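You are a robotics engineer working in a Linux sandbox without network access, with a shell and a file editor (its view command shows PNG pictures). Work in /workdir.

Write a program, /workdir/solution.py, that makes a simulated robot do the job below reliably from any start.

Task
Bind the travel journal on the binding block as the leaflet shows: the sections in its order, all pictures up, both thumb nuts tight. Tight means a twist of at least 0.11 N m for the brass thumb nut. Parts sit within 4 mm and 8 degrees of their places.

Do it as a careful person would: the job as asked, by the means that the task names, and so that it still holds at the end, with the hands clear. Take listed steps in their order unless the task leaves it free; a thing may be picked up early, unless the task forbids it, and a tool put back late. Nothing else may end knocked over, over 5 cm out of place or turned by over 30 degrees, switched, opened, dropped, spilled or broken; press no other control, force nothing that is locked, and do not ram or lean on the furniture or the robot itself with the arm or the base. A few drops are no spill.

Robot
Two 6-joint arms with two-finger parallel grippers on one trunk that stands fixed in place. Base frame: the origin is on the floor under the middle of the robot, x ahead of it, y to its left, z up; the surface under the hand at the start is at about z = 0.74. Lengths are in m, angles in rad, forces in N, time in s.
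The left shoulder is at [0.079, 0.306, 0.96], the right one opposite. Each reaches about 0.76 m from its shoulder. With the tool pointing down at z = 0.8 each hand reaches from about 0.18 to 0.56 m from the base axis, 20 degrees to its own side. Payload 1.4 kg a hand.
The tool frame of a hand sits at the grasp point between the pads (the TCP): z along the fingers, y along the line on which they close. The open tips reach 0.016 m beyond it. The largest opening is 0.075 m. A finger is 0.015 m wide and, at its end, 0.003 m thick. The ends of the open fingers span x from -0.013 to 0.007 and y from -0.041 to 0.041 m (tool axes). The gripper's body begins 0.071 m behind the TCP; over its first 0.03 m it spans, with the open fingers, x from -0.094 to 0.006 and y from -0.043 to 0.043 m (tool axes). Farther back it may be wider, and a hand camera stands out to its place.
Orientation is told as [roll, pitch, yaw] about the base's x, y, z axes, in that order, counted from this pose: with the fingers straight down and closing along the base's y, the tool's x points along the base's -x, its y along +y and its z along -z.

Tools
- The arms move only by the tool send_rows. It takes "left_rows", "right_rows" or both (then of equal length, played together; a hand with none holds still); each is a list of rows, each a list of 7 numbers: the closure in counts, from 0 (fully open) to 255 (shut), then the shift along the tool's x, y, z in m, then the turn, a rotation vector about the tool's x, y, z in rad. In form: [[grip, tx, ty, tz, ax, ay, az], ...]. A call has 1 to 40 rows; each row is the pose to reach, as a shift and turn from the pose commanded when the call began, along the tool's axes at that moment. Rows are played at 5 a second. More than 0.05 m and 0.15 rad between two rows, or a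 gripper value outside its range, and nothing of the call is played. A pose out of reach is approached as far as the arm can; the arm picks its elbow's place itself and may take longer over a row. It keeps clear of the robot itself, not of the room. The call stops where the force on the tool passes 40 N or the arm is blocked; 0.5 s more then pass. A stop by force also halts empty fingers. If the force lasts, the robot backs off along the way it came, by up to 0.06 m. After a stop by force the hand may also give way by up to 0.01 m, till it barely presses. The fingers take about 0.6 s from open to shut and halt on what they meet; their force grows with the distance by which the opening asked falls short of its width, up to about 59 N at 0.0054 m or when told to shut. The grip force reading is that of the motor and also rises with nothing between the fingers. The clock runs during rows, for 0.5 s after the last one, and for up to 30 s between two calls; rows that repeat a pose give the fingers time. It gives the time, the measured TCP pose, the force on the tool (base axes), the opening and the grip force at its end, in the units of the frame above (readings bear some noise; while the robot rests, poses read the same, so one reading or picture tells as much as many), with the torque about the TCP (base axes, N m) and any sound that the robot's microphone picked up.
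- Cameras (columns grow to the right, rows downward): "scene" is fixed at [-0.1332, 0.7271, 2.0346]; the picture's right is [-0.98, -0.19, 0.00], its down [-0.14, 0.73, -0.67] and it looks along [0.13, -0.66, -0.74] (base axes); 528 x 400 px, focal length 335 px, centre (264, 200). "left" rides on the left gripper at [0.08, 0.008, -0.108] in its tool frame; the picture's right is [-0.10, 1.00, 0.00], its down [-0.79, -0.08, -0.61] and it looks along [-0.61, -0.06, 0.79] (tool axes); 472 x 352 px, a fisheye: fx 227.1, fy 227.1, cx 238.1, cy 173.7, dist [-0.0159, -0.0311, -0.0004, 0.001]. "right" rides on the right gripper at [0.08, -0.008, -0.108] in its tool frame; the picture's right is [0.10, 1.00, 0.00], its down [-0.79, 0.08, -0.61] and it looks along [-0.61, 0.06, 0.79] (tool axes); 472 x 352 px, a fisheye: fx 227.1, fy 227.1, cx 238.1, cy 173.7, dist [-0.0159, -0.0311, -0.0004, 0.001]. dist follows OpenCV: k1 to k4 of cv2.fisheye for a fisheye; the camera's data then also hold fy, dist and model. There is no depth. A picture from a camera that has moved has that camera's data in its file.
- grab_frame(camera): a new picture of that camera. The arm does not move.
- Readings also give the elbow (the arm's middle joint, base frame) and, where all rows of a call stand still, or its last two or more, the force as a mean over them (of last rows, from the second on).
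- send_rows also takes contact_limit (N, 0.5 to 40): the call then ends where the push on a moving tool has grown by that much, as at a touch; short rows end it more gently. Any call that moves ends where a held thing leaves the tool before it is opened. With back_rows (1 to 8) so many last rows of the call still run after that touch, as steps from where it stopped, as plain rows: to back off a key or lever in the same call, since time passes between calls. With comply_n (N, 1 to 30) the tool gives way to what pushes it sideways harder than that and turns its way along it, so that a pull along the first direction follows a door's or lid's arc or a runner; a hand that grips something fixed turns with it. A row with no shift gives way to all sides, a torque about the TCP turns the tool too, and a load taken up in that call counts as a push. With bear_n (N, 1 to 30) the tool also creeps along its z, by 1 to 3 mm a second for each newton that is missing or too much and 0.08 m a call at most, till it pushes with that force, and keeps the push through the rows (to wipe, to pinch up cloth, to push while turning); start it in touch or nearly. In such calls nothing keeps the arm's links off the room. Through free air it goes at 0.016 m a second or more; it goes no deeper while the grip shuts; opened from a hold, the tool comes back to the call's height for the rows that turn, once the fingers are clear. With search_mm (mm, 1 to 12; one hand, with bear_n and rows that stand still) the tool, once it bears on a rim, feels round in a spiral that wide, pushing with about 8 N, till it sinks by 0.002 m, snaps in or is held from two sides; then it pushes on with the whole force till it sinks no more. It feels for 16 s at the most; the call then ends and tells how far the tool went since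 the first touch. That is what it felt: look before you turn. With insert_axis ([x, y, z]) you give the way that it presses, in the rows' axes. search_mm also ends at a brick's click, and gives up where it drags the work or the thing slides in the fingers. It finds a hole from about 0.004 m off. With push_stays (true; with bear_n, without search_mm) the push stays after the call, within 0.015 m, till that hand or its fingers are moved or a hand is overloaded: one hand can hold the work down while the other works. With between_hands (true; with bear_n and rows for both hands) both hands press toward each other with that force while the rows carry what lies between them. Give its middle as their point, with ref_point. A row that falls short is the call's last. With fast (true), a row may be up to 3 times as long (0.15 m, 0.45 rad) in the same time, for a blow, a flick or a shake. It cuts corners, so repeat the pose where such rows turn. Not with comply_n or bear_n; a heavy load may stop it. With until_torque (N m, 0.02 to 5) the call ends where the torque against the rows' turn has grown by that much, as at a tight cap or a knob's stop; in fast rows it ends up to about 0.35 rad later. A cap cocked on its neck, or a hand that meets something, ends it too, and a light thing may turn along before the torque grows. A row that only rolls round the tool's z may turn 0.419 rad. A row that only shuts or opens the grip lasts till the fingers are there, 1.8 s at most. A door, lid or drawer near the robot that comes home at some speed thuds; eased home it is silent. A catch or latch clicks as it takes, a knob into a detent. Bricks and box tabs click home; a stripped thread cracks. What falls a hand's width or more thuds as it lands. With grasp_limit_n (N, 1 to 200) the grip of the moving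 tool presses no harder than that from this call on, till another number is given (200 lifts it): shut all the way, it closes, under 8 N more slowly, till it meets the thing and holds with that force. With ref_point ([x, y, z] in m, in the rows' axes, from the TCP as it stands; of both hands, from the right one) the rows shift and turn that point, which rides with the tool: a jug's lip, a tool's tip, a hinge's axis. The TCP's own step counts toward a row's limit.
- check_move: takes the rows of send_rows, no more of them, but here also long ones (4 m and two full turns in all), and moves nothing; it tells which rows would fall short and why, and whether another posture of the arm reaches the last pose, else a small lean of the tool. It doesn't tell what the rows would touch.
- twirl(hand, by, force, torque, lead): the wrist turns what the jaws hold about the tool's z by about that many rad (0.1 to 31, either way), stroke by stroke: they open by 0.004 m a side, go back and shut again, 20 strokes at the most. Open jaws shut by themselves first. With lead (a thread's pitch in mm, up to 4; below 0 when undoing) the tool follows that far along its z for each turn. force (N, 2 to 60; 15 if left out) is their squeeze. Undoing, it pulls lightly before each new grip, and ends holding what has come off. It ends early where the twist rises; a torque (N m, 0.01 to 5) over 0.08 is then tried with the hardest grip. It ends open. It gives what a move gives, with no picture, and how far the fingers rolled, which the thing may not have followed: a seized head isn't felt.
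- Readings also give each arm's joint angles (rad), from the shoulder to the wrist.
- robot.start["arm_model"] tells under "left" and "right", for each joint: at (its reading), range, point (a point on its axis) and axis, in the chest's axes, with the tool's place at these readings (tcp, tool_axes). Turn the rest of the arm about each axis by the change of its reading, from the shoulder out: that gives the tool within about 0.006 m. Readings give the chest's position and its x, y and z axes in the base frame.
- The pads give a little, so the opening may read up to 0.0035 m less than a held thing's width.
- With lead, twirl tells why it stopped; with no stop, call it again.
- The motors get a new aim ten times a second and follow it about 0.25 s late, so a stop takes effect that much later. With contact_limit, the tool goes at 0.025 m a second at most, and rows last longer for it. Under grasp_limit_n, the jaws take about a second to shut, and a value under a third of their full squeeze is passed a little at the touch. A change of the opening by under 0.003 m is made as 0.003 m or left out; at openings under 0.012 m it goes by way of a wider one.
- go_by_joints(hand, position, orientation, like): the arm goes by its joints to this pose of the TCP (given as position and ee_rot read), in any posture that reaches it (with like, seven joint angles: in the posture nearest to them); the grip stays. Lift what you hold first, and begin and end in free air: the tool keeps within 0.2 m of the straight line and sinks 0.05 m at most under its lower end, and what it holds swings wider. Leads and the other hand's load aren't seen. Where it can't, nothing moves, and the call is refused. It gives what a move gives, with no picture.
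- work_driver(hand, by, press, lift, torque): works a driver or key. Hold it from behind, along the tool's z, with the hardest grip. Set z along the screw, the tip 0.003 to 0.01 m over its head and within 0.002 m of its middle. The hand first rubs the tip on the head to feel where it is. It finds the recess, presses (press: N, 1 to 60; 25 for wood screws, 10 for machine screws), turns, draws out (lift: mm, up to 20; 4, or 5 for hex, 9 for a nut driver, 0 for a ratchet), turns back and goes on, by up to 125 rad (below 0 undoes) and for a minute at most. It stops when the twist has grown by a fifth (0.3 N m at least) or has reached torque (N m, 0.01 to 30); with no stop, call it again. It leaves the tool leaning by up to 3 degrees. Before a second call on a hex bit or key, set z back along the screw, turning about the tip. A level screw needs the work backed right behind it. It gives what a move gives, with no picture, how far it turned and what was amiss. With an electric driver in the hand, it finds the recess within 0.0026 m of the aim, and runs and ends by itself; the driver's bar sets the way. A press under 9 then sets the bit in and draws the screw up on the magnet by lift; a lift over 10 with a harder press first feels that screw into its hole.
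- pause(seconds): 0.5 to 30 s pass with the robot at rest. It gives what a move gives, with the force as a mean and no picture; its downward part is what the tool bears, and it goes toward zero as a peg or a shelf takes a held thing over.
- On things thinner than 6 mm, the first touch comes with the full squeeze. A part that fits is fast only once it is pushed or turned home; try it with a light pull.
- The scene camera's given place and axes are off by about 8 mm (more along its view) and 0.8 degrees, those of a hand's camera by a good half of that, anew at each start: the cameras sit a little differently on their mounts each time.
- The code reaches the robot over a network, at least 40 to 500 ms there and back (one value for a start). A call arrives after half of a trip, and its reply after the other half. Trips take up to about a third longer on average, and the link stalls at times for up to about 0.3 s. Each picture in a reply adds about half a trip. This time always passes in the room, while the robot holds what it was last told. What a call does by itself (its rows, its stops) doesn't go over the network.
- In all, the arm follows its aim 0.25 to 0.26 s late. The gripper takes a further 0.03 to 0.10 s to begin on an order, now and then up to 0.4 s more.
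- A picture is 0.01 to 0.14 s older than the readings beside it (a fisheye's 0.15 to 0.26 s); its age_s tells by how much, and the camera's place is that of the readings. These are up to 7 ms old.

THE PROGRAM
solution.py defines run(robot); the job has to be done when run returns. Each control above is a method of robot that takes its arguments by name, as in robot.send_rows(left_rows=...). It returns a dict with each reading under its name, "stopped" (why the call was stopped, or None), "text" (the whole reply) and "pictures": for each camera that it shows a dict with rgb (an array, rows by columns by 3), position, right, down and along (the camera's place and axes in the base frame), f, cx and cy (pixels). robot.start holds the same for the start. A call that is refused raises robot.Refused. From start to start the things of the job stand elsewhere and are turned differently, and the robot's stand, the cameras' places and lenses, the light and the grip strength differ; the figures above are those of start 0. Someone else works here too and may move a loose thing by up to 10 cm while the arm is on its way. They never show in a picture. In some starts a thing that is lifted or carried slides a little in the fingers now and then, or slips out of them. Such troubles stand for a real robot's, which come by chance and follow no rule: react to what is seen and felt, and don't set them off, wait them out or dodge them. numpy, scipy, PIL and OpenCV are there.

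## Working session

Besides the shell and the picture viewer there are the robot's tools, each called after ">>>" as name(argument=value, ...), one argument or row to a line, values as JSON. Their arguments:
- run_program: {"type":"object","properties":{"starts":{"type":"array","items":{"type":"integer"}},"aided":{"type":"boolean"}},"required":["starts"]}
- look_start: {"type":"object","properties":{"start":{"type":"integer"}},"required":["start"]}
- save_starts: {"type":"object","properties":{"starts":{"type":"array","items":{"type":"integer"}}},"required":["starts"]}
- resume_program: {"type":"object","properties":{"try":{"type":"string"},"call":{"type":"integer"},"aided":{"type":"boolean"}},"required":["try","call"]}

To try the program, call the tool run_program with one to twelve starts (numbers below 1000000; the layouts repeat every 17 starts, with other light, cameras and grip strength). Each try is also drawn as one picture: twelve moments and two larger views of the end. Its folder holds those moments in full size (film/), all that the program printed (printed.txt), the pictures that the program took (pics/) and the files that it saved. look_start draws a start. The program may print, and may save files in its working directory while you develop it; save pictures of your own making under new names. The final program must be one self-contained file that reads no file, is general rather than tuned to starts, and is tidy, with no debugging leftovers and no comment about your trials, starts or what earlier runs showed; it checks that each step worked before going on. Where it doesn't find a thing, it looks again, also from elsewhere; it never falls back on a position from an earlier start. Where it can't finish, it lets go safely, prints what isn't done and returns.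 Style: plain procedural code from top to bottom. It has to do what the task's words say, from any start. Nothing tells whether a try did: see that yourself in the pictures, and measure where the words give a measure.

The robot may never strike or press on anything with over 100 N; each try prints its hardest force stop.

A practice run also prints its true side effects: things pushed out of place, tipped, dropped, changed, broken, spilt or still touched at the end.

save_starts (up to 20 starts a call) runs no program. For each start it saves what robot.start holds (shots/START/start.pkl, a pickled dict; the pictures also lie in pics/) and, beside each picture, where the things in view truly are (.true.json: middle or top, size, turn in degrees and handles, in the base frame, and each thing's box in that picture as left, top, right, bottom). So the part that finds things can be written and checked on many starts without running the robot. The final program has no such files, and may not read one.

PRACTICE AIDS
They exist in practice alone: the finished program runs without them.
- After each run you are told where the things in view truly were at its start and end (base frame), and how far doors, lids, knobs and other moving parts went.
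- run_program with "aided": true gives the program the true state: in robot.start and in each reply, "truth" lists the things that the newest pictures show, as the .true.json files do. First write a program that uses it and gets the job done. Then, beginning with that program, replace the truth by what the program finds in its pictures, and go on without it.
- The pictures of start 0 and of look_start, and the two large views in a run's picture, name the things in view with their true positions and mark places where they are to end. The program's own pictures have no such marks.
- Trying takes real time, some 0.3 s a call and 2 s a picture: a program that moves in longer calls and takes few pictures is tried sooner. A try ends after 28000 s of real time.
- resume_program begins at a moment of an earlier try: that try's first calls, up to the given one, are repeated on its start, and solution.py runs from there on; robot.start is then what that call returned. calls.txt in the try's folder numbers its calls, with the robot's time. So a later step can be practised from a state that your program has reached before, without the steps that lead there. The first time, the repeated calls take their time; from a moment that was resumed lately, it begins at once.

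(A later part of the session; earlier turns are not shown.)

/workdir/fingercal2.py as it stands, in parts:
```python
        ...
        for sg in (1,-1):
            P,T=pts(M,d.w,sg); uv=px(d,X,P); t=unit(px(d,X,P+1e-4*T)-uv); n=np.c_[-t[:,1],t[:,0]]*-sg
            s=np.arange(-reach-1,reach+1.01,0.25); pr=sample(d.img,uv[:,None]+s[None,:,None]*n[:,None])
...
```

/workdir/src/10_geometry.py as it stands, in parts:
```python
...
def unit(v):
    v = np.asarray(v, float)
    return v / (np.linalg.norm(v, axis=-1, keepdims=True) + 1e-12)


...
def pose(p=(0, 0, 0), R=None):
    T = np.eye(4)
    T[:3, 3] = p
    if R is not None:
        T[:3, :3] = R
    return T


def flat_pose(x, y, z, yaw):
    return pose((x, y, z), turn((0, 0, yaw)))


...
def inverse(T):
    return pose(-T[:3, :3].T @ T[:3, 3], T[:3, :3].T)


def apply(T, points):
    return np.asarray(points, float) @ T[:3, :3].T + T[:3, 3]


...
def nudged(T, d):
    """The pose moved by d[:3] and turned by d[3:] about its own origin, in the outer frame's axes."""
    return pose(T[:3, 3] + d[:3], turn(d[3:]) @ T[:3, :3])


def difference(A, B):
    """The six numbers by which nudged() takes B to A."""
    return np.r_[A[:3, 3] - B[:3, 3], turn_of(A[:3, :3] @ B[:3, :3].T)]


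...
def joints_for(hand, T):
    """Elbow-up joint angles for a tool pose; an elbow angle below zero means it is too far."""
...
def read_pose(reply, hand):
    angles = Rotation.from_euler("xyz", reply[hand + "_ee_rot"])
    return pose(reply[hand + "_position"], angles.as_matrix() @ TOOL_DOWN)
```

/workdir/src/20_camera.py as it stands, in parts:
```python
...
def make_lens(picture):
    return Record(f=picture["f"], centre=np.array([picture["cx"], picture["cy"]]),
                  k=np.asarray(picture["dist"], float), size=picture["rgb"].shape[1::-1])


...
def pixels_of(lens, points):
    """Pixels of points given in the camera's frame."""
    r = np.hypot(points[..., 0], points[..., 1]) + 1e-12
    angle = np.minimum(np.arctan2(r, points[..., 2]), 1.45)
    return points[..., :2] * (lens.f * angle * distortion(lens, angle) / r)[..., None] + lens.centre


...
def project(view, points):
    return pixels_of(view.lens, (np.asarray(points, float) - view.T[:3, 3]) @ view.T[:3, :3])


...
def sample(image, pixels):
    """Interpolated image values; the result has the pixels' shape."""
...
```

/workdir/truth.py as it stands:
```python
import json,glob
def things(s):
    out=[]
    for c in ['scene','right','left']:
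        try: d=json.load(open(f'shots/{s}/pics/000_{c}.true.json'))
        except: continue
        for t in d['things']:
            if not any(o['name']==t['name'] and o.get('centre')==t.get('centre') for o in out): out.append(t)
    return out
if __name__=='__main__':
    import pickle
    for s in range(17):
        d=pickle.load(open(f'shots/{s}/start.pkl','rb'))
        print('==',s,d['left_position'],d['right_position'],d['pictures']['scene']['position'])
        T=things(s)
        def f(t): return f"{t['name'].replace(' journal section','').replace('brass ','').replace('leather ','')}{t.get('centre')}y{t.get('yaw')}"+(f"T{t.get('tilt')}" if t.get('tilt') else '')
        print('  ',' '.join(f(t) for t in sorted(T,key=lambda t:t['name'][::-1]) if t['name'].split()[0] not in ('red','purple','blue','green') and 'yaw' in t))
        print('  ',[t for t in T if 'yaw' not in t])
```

View /workdir/v/a.png

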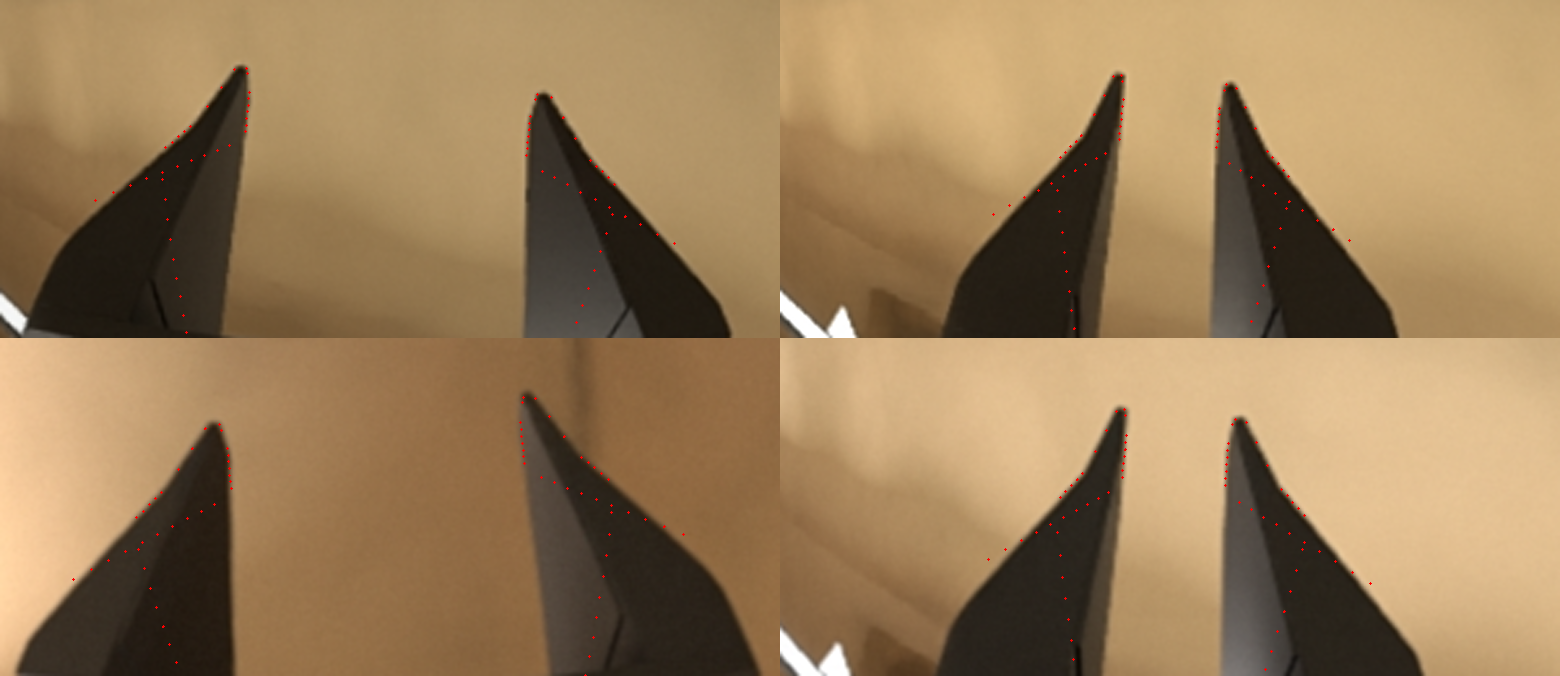

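```bash
cd /workdir; sed -i 's/n=np.c_\[-t\[:,1\],t\[:,0\]\]\*-sg/n=np.c_[-t[:,1],t[:,0]]*sg/' fingercal2.py; time python3 fingercal2.py
```

```text
14 3984 1.3217327194903072
10 4111 0.6275171643246564
6 4117 0.2665817719086936
4 4143 0.2170392140303903
3 4128 0.20091529107797113
2 4088 0.1545621418023676
2 4036 0.13522951343350015
[[  6.34  17.63 -37.87]
 [  5.75   7.37 -12.38]
 [  5.37   2.55  15.91]
 [  4.55   0.3   16.01]
 [ -5.83   0.32  16.65]
 [-17.91   0.1    2.02]
 [-51.25   2.29 -35.18]]
[-0.11  0.48  0.17 -3.26 -0.24 -0.07] [3.02 2.26 4.3  4.84 5.26 4.18]
[[  2.83  -1.05  -4.02   6.07   2.64  -0.35   2.01  -0.71   0.86  -5.65   3.65  -9.73]
 [  2.75  -0.89   2.97  -2.98 -11.03   4.13   0.33   0.87  -1.27  -4.61  -7.22  -1.95]
 [ -1.23  -0.13   1.01  -0.57  -2.07   7.25  -1.48   2.17   4.04  -5.18  -3.31  -4.25]
 [ -0.26  -2.39  -1.62  -3.     2.57   1.42   2.71   2.44   0.3  -11.24   7.17  -6.12]
 [  1.84  -1.88   1.02   0.01  -7.79   4.1   -6.37  -2.32  11.94  -9.22   3.21   0.71]
 [  4.26  -3.55  -1.22  -1.35  -0.82  -1.44   3.07   4.27  -4.05   4.91  -1.91  -1.72]
 [  2.75   1.87  -8.21  -9.69   1.01   1.58  -1.11   1.96   4.13  -5.38   6.58  -4.64]
 [  0.24   5.18   1.54  -5.68  -1.31  -0.41  -2.1    2.79   0.14 -10.07  -1.43   2.35]
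 [ -2.92  -1.59   1.91   4.44   8.58   7.15  -5.02   1.14   2.62  -1.81   3.9   -1.81]
 [ -5.68   1.42  -0.81   1.07   1.37  -1.45   1.1   -0.06  -7.94  -5.21  -8.49   3.87]]
[('0', 'right'), ('0', 'left'), ('1', 'right'), ('1', 'left')]
real	0m57.097s
user	0m57.829s
sys	0m0.320s
```

View /workdir/v/a.png

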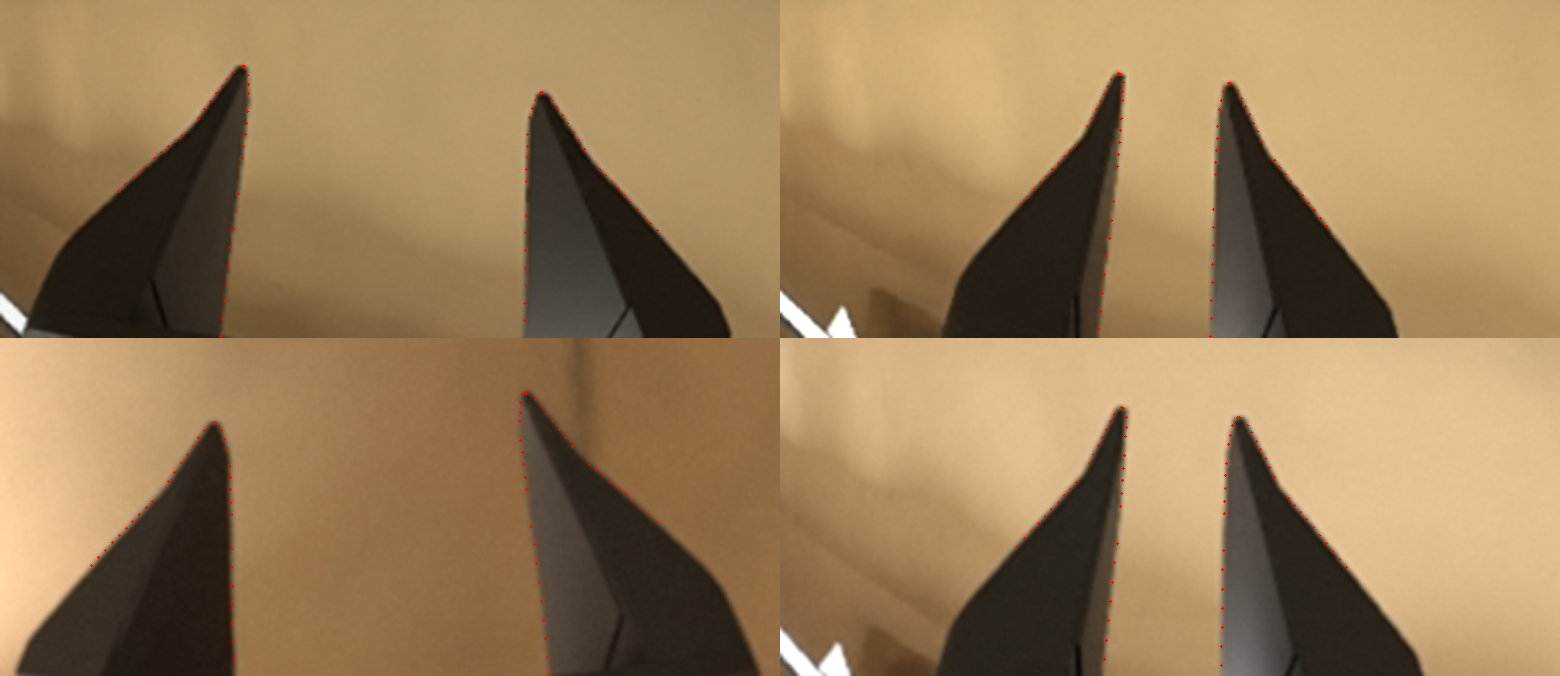

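```bash
cd /workdir; cat >> src/20_camera.py <<'E'


# One finger's outline as its camera sees it, in tool axes from the pad's face: back, tip, inner edge.
FINGER_OUTLINE = 1e-3 * np.array([(6.3, 17.6, -37.9), (5.75, 7.4, -12.4), (5.4, 2.55, 15.9), (4.55, 0.3, 16.0),
                                  (-5.8, 0.3, 16.65), (-17.9, 0.1, 2.0), (-51.3, 2.3, -35.2)])
FINGER_ROOT = 1e-3 * np.array([(-70, 3, -58), (6, 0, -66), (6, 27, -64), (6, 24, -50)])
TIP_DEPTH = 0.016
GRIPPER_FRONT = 1e-3 * np.array([(6, y, -60) for y in np.linspace(-64, 64, 9)])


def clear_mask(lens, mount, opening):
    """Pixels that show the room: inside the lens's circle and not hidden by the gripper."""
    width, height = lens.size
    columns, rows = np.meshgrid(np.arange(width), np.arange(height))
    inside = np.hypot(columns - lens.centre[0], rows - lens.centre[1]) < 0.98 * width / 2
    inside &= (rows > 1) & (columns > 1) & (columns < width - 2)
    hidden = np.zeros((height, width), np.uint8)
    to_camera = inverse(mount)
    for sign in (1, -1):
        corners = (np.vstack([FINGER_OUTLINE, FINGER_ROOT]) + (0, opening / 2, 0)) * (1, sign, 1)
        ring = np.vstack([np.linspace(a, b, 5) for a, b in zip(corners, np.roll(corners, -1, 0))])
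        cv2.fillPoly(hidden, [np.round(pixels_of(lens, apply(to_camera, ring))).astype(np.int32)], 1)
    front = pixels_of(lens, apply(to_camera, GRIPPER_FRONT))
    body = np.vstack([front, (front[-1, 0], height), (front[0, 0], height)])
    cv2.fillPoly(hidden, [np.round(body).astype(np.int32)], 1)
    hidden = cv2.dilate(hidden, cv2.getStructuringElement(cv2.MORPH_ELLIPSE, (5, 5)))
    return (inside & (hidden == 0)).astype(np.float32)


def without(view, corners):
    """The view with what lies behind a convex body masked out."""
    corners = np.asarray(corners, float)
    between = np.vstack([corners * t + corners[:, None].reshape(-1, 1, 3) * (1 - t) for t in (0, 0.25, 0.5)])
    pixels = np.round(project(view, between.reshape(-1, 3))).astype(np.int32)
    hidden = np.zeros(view.clear.shape, np.uint8)
    cv2.fillConvexPoly(hidden, cv2.convexHull(pixels), 1)
    masked = Record(**vars(view))
    masked.clear = view.clear * (cv2.dilate(hidden, np.ones((5, 5), np.uint8)) == 0)
    return masked


# ---------------------------------------------------------------- fitting outlines to edges

def line_edge(a, b, outward, like, spacing=0.004, sigma=0.35):
    """Sample points of a straight edge; like() rates the colour expected on its inner side."""
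    a, b = np.array(a, float), np.array(b, float)
    count = max(2, int(round(np.linalg.norm(b - a) / spacing)))
    points = a + ((np.arange(count) + 0.5) / count)[:, None] * (b - a)
    return Record(points=points, tangents=np.tile(unit(b - a), (count, 1)),
                  outward=np.tile(unit(outward), (count, 1)), like=like, sigma=sigma)


def arc_edge(centre, radius, angles, sense, like, sigma=0.35):
    """Sample points of a circle about z; sense is 1 for a disc's rim and -1 for a hole's."""
    radial = np.stack([np.cos(angles), np.sin(angles), np.zeros(len(angles))], 1)
    return Record(points=np.array(centre, float) + radius * radial, tangents=np.cross(UP, radial),
                  outward=sense * radial, like=like, sigma=sigma)


def find_edges(view, T, edges, reach):
    """Searches across each modelled edge point for the picture's edge."""
    sizes = [len(e.points) for e in edges]
    local = np.vstack([e.points for e in edges])
    points = apply(T, local)
    at = project(view, points)
    along = unit(project(view, points + 1e-4 * np.vstack([e.tangents for e in edges]) @ T[:3, :3].T) - at)
    out = project(view, points + 1e-4 * np.vstack([e.outward for e in edges]) @ T[:3, :3].T) - at
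    normal = along[:, ::-1] * (-1, 1)
    normal = normal * np.where((normal * out).sum(1) < 0, -1, 1)[:, None]
    steps = np.arange(-np.ceil(reach) - 2.5, np.ceil(reach) + 2.6, 0.5)
    grid = at[:, None] + steps[None, :, None] * normal[:, None]
    profile = sum(sample(view.image, grid + k * along[:, None]) for k in (-0.8, 0, 0.8)) / 3
    strength = np.linalg.norm(profile[:, 4:] - profile[:, :-4], axis=2)[:, 2:-2]
    likeness = np.vstack([e.like(p) for e, p in zip(edges, np.split(profile, np.cumsum(sizes)[:-1]))])
    clear = sample(view.clear, grid) > 0.99
    offsets = steps[5:-5]
    before, peak, after = strength[:, :-2], strength[:, 1:-1], strength[:, 2:]
    inner, outer = likeness[:, 1:-9], likeness[:, 9:-1]
    score = np.sqrt(peak) * inner * (1.15 - np.minimum(outer / (inner + 1e-3), 1))
    score *= (peak >= before) & (peak > after) & (peak > 0.07) & clear[:, 3:-7] & clear[:, 7:-3]
    score *= (inner > 0.15) * np.exp(-0.5 * (offsets / (0.8 * reach)) ** 2)
    rows, best = np.arange(len(at)), score.argmax(1)
    a, b, c = before[rows, best], peak[rows, best], after[rows, best]
    shift = offsets[best] + 0.25 * (a - c) / np.minimum(a - 2 * b + c, -1e-6)
    middle = len(steps) // 2
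    visible = clear[:, middle - 3:middle + 4].all(1)
    found = visible & (score[rows, best] > 0)
    sigma = np.repeat([e.sigma for e in edges], sizes) * np.hypot(1, 0.2 / np.maximum(b, 1e-3))
    return Record(local=local[found], pixels=(at + shift[:, None] * normal)[found], normal=normal[found],
                  sigma=sigma[found], visible=int(visible.sum()), total=len(at),
                  edge=np.repeat(np.arange(len(edges)), sizes)[found])


def edge_errors(view, T, found):
    """Pixel errors of the found edge points, and how they change as the pose is nudged."""
    points = apply(T, found.local)
    at = project(view, points)
    slope = np.stack([((project(view, points + 1e-5 * e) - at) * found.normal).sum(1) / 1e-5 for e in np.eye(3)], 1)
    return ((found.pixels - at) * found.normal).sum(1), np.hstack([slope, np.cross(points - T[:3, 3], slope)])


def fit_outline(view, T, outline, spread, reaches=(6, 4, 2.5, 2)):
    """Moves a pose till the outline lies on the picture's edges.

    outline(eye) gives the edges for a camera at eye in the thing's frame; spread holds how far
    the pose may be off (six standard deviations, or their covariance).
    """
    spread = np.asarray(spread, float)
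    prior = np.zeros((7, 7))
    prior[:6, :6] = np.diag(spread ** -2.0) if spread.ndim == 1 else np.linalg.inv(spread)
    prior[6, 6] = 0.1 ** -2
    guess, swell = T, 0.0
    for reach in reaches:
        found = find_edges(view, T, outline(apply(inverse(T), view.T[:3, 3])), reach)
        if len(found.local) < 6:
            return Record(T=guess, support=0.0, seen=found.visible / found.total, count=0, info=np.zeros((6, 6)))
        for scale in (reach, 0.5 * reach, max(0.25 * reach, 0.6)):
            errors, slopes = edge_errors(view, T, found)
            errors, slopes = errors - swell, np.c_[slopes, np.ones(len(errors))]
            weights = 1 / ((1 + (errors / scale) ** 2) ** 2 * (found.sigma ** 2 + (0.2 * scale) ** 2))
            info = slopes.T @ (slopes * weights[:, None])
            step = np.linalg.solve(info + prior, slopes.T @ (weights * errors) - prior @ np.r_[difference(T, guess), swell])
            T, swell = nudged(T, step[:6]), swell + step[6]
    good = np.abs(edge_errors(view, T, found)[0] - swell) < 0.9
    info = info[:6, :6] - np.outer(info[:6, 6], info[6, :6]) / (info[6, 6] + prior[6, 6])
    return Record(T=T, support=good.sum() / max(found.visible, 1), seen=found.visible / found.total,
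                  count=int(good.sum()), info=info, found=found, good=good)


def like_colour(colour, hue_spread=0.06, dark=0.5, bright=0.4):
    """Rates colours by their nearness in chromaticity and, loosely, in brightness."""
    colour = np.asarray(colour, float)

    def rate(values):
        total = values.sum(-1) + 0.05
        chroma = np.linalg.norm((values + 0.05 / 3) / total[..., None] - (colour + 0.05 / 3) / (colour.sum() + 0.05), axis=-1)
        level = np.log(total / (colour.sum() + 0.05))
        return np.exp(-0.5 * ((chroma / hue_spread) ** 2 + (level / np.where(level < 0, dark, bright)) ** 2))
    return rate


def like_darker(values):
    """Rates each profile's darker parts highest."""
    level = values.sum(-1)
    low, high = level.min(-1, keepdims=True), level.max(-1, keepdims=True)
    return 1 - 0.95 * (level - low) / (high - low + 1e-3)


def like_brighter(values):
    return like_darker(-values)


def finger_edges(opening):
    edges = []
    for sign in (1, -1):
        corners = (FINGER_OUTLINE + (0, opening / 2, 0)) * (1, sign, 1)
        outward = [(0, sign, 0), (0, sign, 0), (0, 0, 1), (0, -sign, 0), (0, -sign, 0), (0, -sign, 0)]
        for a, b, out in zip(corners[:-1], corners[1:], outward):
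            trim = 0.08 if np.linalg.norm(b - a) > 0.004 else 0.1
            edges.append(line_edge(a + trim * (b - a), b - trim * (b - a), out, like_darker, 0.003))
    return edges


def find_mount(view, nominal, opening):
    """The camera's true place on its hand, from the fingers in a picture with a light background."""
    own = Record(image=view.image, lens=view.lens, T=np.eye(4), clear=np.ones(view.image.shape[:2], np.float32))
    edges = finger_edges(opening)
    lever = np.eye(6)
    lever[:3, 3:] = np.cross(np.eye(3), inverse(nominal)[:3, 3]).T
    spread = lever @ np.diag([0.0035] * 3 + [0.005] * 3) ** 2 @ lever.T
    fit = fit_outline(own, inverse(nominal), lambda eye: edges, spread, (18, 12, 8, 5, 3, 2, 2))
    return inverse(fit.T), fit.support
E
cat > dv.py <<'E'
import glob,pickle,sys
for f in sorted(glob.glob('/workdir/src/*.py')): exec(compile(open(f).read(),f,'exec'))
np.set_printoptions(linewidth=220,suppress=True,precision=2)
def nominal(h):
    R=Rotation.from_rotvec([-0.4967,-0.5476,1.6012] if h=='left' else [-0.5334,-0.4838,1.4155]).as_matrix()
    return pose((0.08,0.008*SIDE[h],-0.108),R)
def oldviews(d):
    log=pickle.load(open(f'/workdir/runs/{d}/log.pkl','rb')); last=log[0][2]; V=[]; prev={h:None for h in HANDS}; cmd={}
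    for n,k,r in log:
        if r and 'left_position' in r: last=r
        if n=='cmd': cmd[k['h']]=pose(k['p'],k['R'])
        if n=='grab_frame':
            h=k['camera']; pic=r['pictures'][h]; Tt=read_pose(last,h)
            V.append(Record(hand=h,rgb=pic['rgb'],image=pic['rgb'].astype(np.float32)/110,lens=make_lens(pic),opening=last[h+'_opening'],tool=Tt,q=joints_for(h,Tt),qc=joints_for(h,cmd[h]),reply=last))
    M={}
    for h in HANDS:
        w=[v for v in V if v.hand==h and v.tool[2,3]>1.1 and v.opening>0.07]
        if w: M[h],s=find_mount(w[0],nominal(h),w[0].opening); print(d,h,difference(M[h],nominal(h))*1e3,round(s,2))
        else: M[h]=nominal(h)
    for v in V: v.mount=M[v.hand]; v.T=v.tool@v.mount; v.clear=clear_mask(v.lens,v.mount,v.opening)
    return V
def draw(view,items,sc=3,box=None,mask=True):
    rgb=view.rgb.copy()
    if mask: rgb[...,2]=np.where(view.clear>0,rgb[...,2],np.maximum(rgb[...,2],110))
    im=cv2.resize(rgb[...,::-1],None,fx=sc,fy=sc,interpolation=cv2.INTER_CUBIC)
    for uv,col in items:
        for u in np.reshape(uv,(-1,2)): cv2.circle(im,tuple(np.round(((u+0.5)*sc-0.5)*16).astype(int).tolist()),16,col,-1,cv2.LINE_AA,shift=4)
    if box is not None: x,y,w,h=[int(b*sc) for b in box]; im=im[max(y,0):y+h,max(x,0):x+w]
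    return np.ascontiguousarray(im[::-1,::-1])
def fitpts(view,f):
    if not f.count: return []
    return [(f.found.pixels[f.good],(0,255,0)),(f.found.pixels[~f.good],(0,0,255))]
def sheet(ims,out,cols):
    H=max(i.shape[0] for i in ims); W=max(i.shape[1] for i in ims)
    ims=[cv2.copyMakeBorder(i,0,H-i.shape[0]+2,0,W-i.shape[1]+2,0) for i in ims]
    while len(ims)%cols: ims.append(np.zeros_like(ims[0]))
    cv2.imwrite(out,np.vstack([np.hstack(ims[i:i+cols]) for i in range(0,len(ims),cols)]))
E
cat > t8.py <<'E'
from dv import *
from truth import things
def outline_for(c):
    like=like_colour(c)
    def outline(eye):
        E=[]
        for a,b,o in (((-.085,-.028),(.085,-.028),(0,-1)),((-.085,.028),(.085,.028),(0,1)),((-.085,-.028),(-.085,.028),(-1,0)),((.085,-.028),(.085,.028),(1,0))):
            near=(eye[:2]-a)@np.array(o)>0.01
            E.append(line_edge((*a,0),(*b,0),(*o,0),like,sigma=1.5 if near else 0.35))
        return E
    return outline
V=oldviews('005_start6'); T={t['name'].split()[0]:t for t in things(6) if 'section' in t['name'] or 'cover' in t['name']}
acc={}
for v in V:
    if v.tool[2,3]>1.1: continue
    for n,t in T.items():
        P=flat_pose(*t['centre'][:2],0.758,np.radians(t['yaw']))
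        if np.linalg.norm(P[:3,3]-v.T[:3,3])>0.26: continue
        c=np.median(sample(v.image,project(v,apply(P,[(u,w,0) for u in np.linspace(-.065,-.04,5) for w in np.linspace(-.01,.01,5)]))),0)
        f=fit_outline(v,P,outline_for(c),[.01,.01,.01,.05,.05,.05],(20,14,10,6,4,2,2))
        if f.support>0.7 and f.seen>0.7:
            U,W=np.meshgrid(np.arange(-.09,.09,.00025),np.arange(.033,-.033,-.00025)); uv=project(v,apply(f.T,np.stack([U,W,U*0],-1)))
            acc.setdefault(n,[]).append(np.where(sample(v.clear,uv)[...,None]>0.99,sample(v.image,uv),np.nan))
ims=[]
for n,a in acc.items():
    print(n,len(a)); im=np.nan_to_num(np.nanmedian(a,0)*110).clip(0,255).astype(np.uint8)[...,::-1].copy()
    for x in range(-80,90,10): cv2.line(im,((x+90)*4,0),((x+90)*4,8 if x else 16),(255,255,255))
    ims.append(im)
sheet(ims,'v/a.png',2)
pickle.dump({n:np.nanmedian(a,0) for n,a in acc.items()},open('rect.pkl','wb'))
E
python3 t8.py 2>&1 | grep -v Warn
```

```text
005_start6 left [-1.04  2.08  4.24 -4.92  6.05 -4.16] 1.0
005_start6 right [ 2.72  2.   -8.28 -8.27  1.28  1.55] 0.99
purple 9
red 9
pink 4
orange 4
green 9
teal 5
blue 8
yellow 3
```

View /workdir/v/a.png

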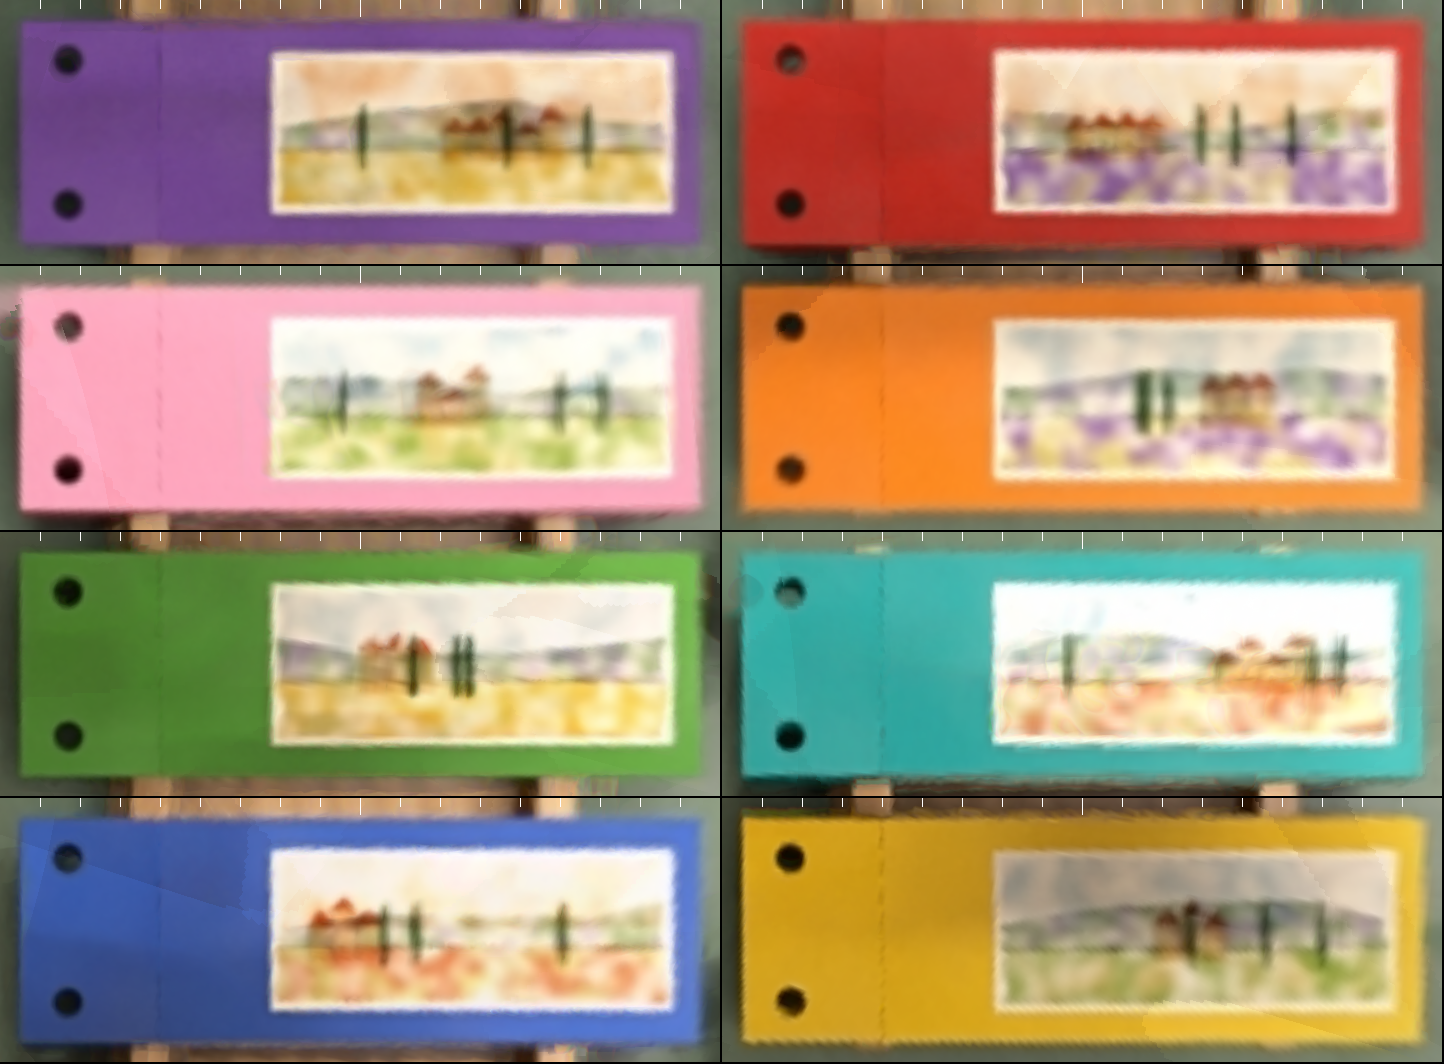

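```bash
cd /workdir; ls -la . src runs v | head -120; nproc; free -g
```

```text
.:
total 86100
drwxr-xr-x  9 agent agent     4096 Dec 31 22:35 .
drwxr-xr-x 22 root  root      4096 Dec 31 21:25 ..
drwxr-xr-x  2 agent agent     4096 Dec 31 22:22 __pycache__
-rw-r--r--  1 agent agent      684 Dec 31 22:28 crop.py
-rw-r--r--  1 agent agent     1457 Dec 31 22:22 dev.py
-rw-r--r--  1 agent agent     2265 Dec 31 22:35 dv.py
-rw-r--r--  1 agent agent     1666 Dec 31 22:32 fingercal.py
-rw-r--r--  1 agent agent     2754 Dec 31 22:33 fingercal2.py
-rw-r--r--  1 agent agent 69797684 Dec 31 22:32 fingerdata.pkl
-rw-r--r--  1 agent agent     2325 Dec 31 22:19 kin.py
-rw-r--r--  1 agent agent      746 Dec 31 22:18 mont.py
drwxr-xr-x  2 agent agent     4096 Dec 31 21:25 pics
-rw-r--r--  1 agent agent 18248248 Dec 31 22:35 rect.pkl
drwxr-xr-x 18 agent agent     4096 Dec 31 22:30 runs
drwxr-xr-x 19 agent agent     4096 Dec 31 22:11 shots
-rw-r--r--  1 agent agent      765 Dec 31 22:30 solution.py
drwxr-xr-x  2 agent agent     4096 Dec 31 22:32 src
drwxr-xr-x  3 agent agent     4096 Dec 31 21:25 start0
-rw-r--r--  1 agent agent      561 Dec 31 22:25 t1.py
-rw-r--r--  1 agent agent      680 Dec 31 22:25 t2.py
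-rw-r--r--  1 agent agent     1302 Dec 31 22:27 t3.py
-rw-r--r--  1 agent agent      497 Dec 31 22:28 t4.py
-rw-r--r--  1 agent agent     1712 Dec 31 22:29 t5.py
-rw-r--r--  1 agent agent     1699 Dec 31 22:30 t6.py
-rw-r--r--  1 agent agent      342 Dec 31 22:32 t7.py
-rw-r--r--  1 agent agent     1645 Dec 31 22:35 t8.py
-rw-r--r--  1 agent agent      978 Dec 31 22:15 truth.py
drwxr-xr-x  2 agent agent     4096 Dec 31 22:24 v
-rw-r--r--  1 agent agent     1850 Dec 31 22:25 vis.py

runs:
total 72
drwxr-xr-x 18 agent agent 4096 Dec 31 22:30 .
drwxr-xr-x  9 agent agent 4096 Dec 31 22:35 ..
drwxr-xr-x  4 agent agent 4096 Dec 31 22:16 002_start0
drwxr-xr-x  3 agent agent 4096 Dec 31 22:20 003_start11
drwxr-xr-x  4 agent agent 4096 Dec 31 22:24 004_start0
drwxr-xr-x  4 agent agent 4096 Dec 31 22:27 005_start1
drwxr-xr-x  4 agent agent 4096 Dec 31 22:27 005_start11
drwxr-xr-x  4 agent agent 4096 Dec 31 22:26 005_start4
drwxr-xr-x  4 agent agent 4096 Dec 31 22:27 005_start6
drwxr-xr-x  4 agent agent 4096 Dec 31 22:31 006_start0
drwxr-xr-x  4 agent agent 4096 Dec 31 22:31 006_start1
drwxr-xr-x  4 agent agent 4096 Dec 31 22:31 006_start2
drwxr-xr-x  4 agent agent 4096 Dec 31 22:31 006_start3
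drwxr-xr-x  4 agent agent 4096 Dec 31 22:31 006_start4
drwxr-xr-x  4 agent agent 4096 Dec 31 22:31 006_start5
drwxr-xr-x  4 agent agent 4096 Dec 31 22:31 006_start6
drwxr-xr-x  4 agent agent 4096 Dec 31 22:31 006_start7
drwxr-xr-x  4 agent agent 4096 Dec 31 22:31 006_start8

src:
total 28
drwxr-xr-x 2 agent agent  4096 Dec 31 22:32 .
drwxr-xr-x 9 agent agent  4096 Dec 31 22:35 ..
-rw-r--r-- 1 agent agent  4363 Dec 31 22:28 10_geometry.py
-rw-r--r-- 1 agent agent 11356 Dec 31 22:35 20_camera.py

v:
total 13572
drwxr-xr-x 2 agent agent    4096 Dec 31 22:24 .
drwxr-xr-x 9 agent agent    4096 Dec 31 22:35 ..
-rw-r--r-- 1 agent agent 1499271 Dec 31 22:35 a.png
-rw-r--r-- 1 agent agent 1993418 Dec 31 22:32 b.png
-rw-r--r-- 1 agent agent 1282418 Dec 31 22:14 s0_left.png
-rw-r--r-- 1 agent agent 1346420 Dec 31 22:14 s0_right.png
-rw-r--r-- 1 agent agent 1551967 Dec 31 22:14 s0_scene.png
-rw-r--r-- 1 agent agent 3107149 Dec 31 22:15 scenes0.png
-rw-r--r-- 1 agent agent 3094943 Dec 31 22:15 scenes1.png
2
               total        used        free      shared  buff/cache   available
Mem:               3           0           3           0           0           3
Swap:              0           0           0
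```

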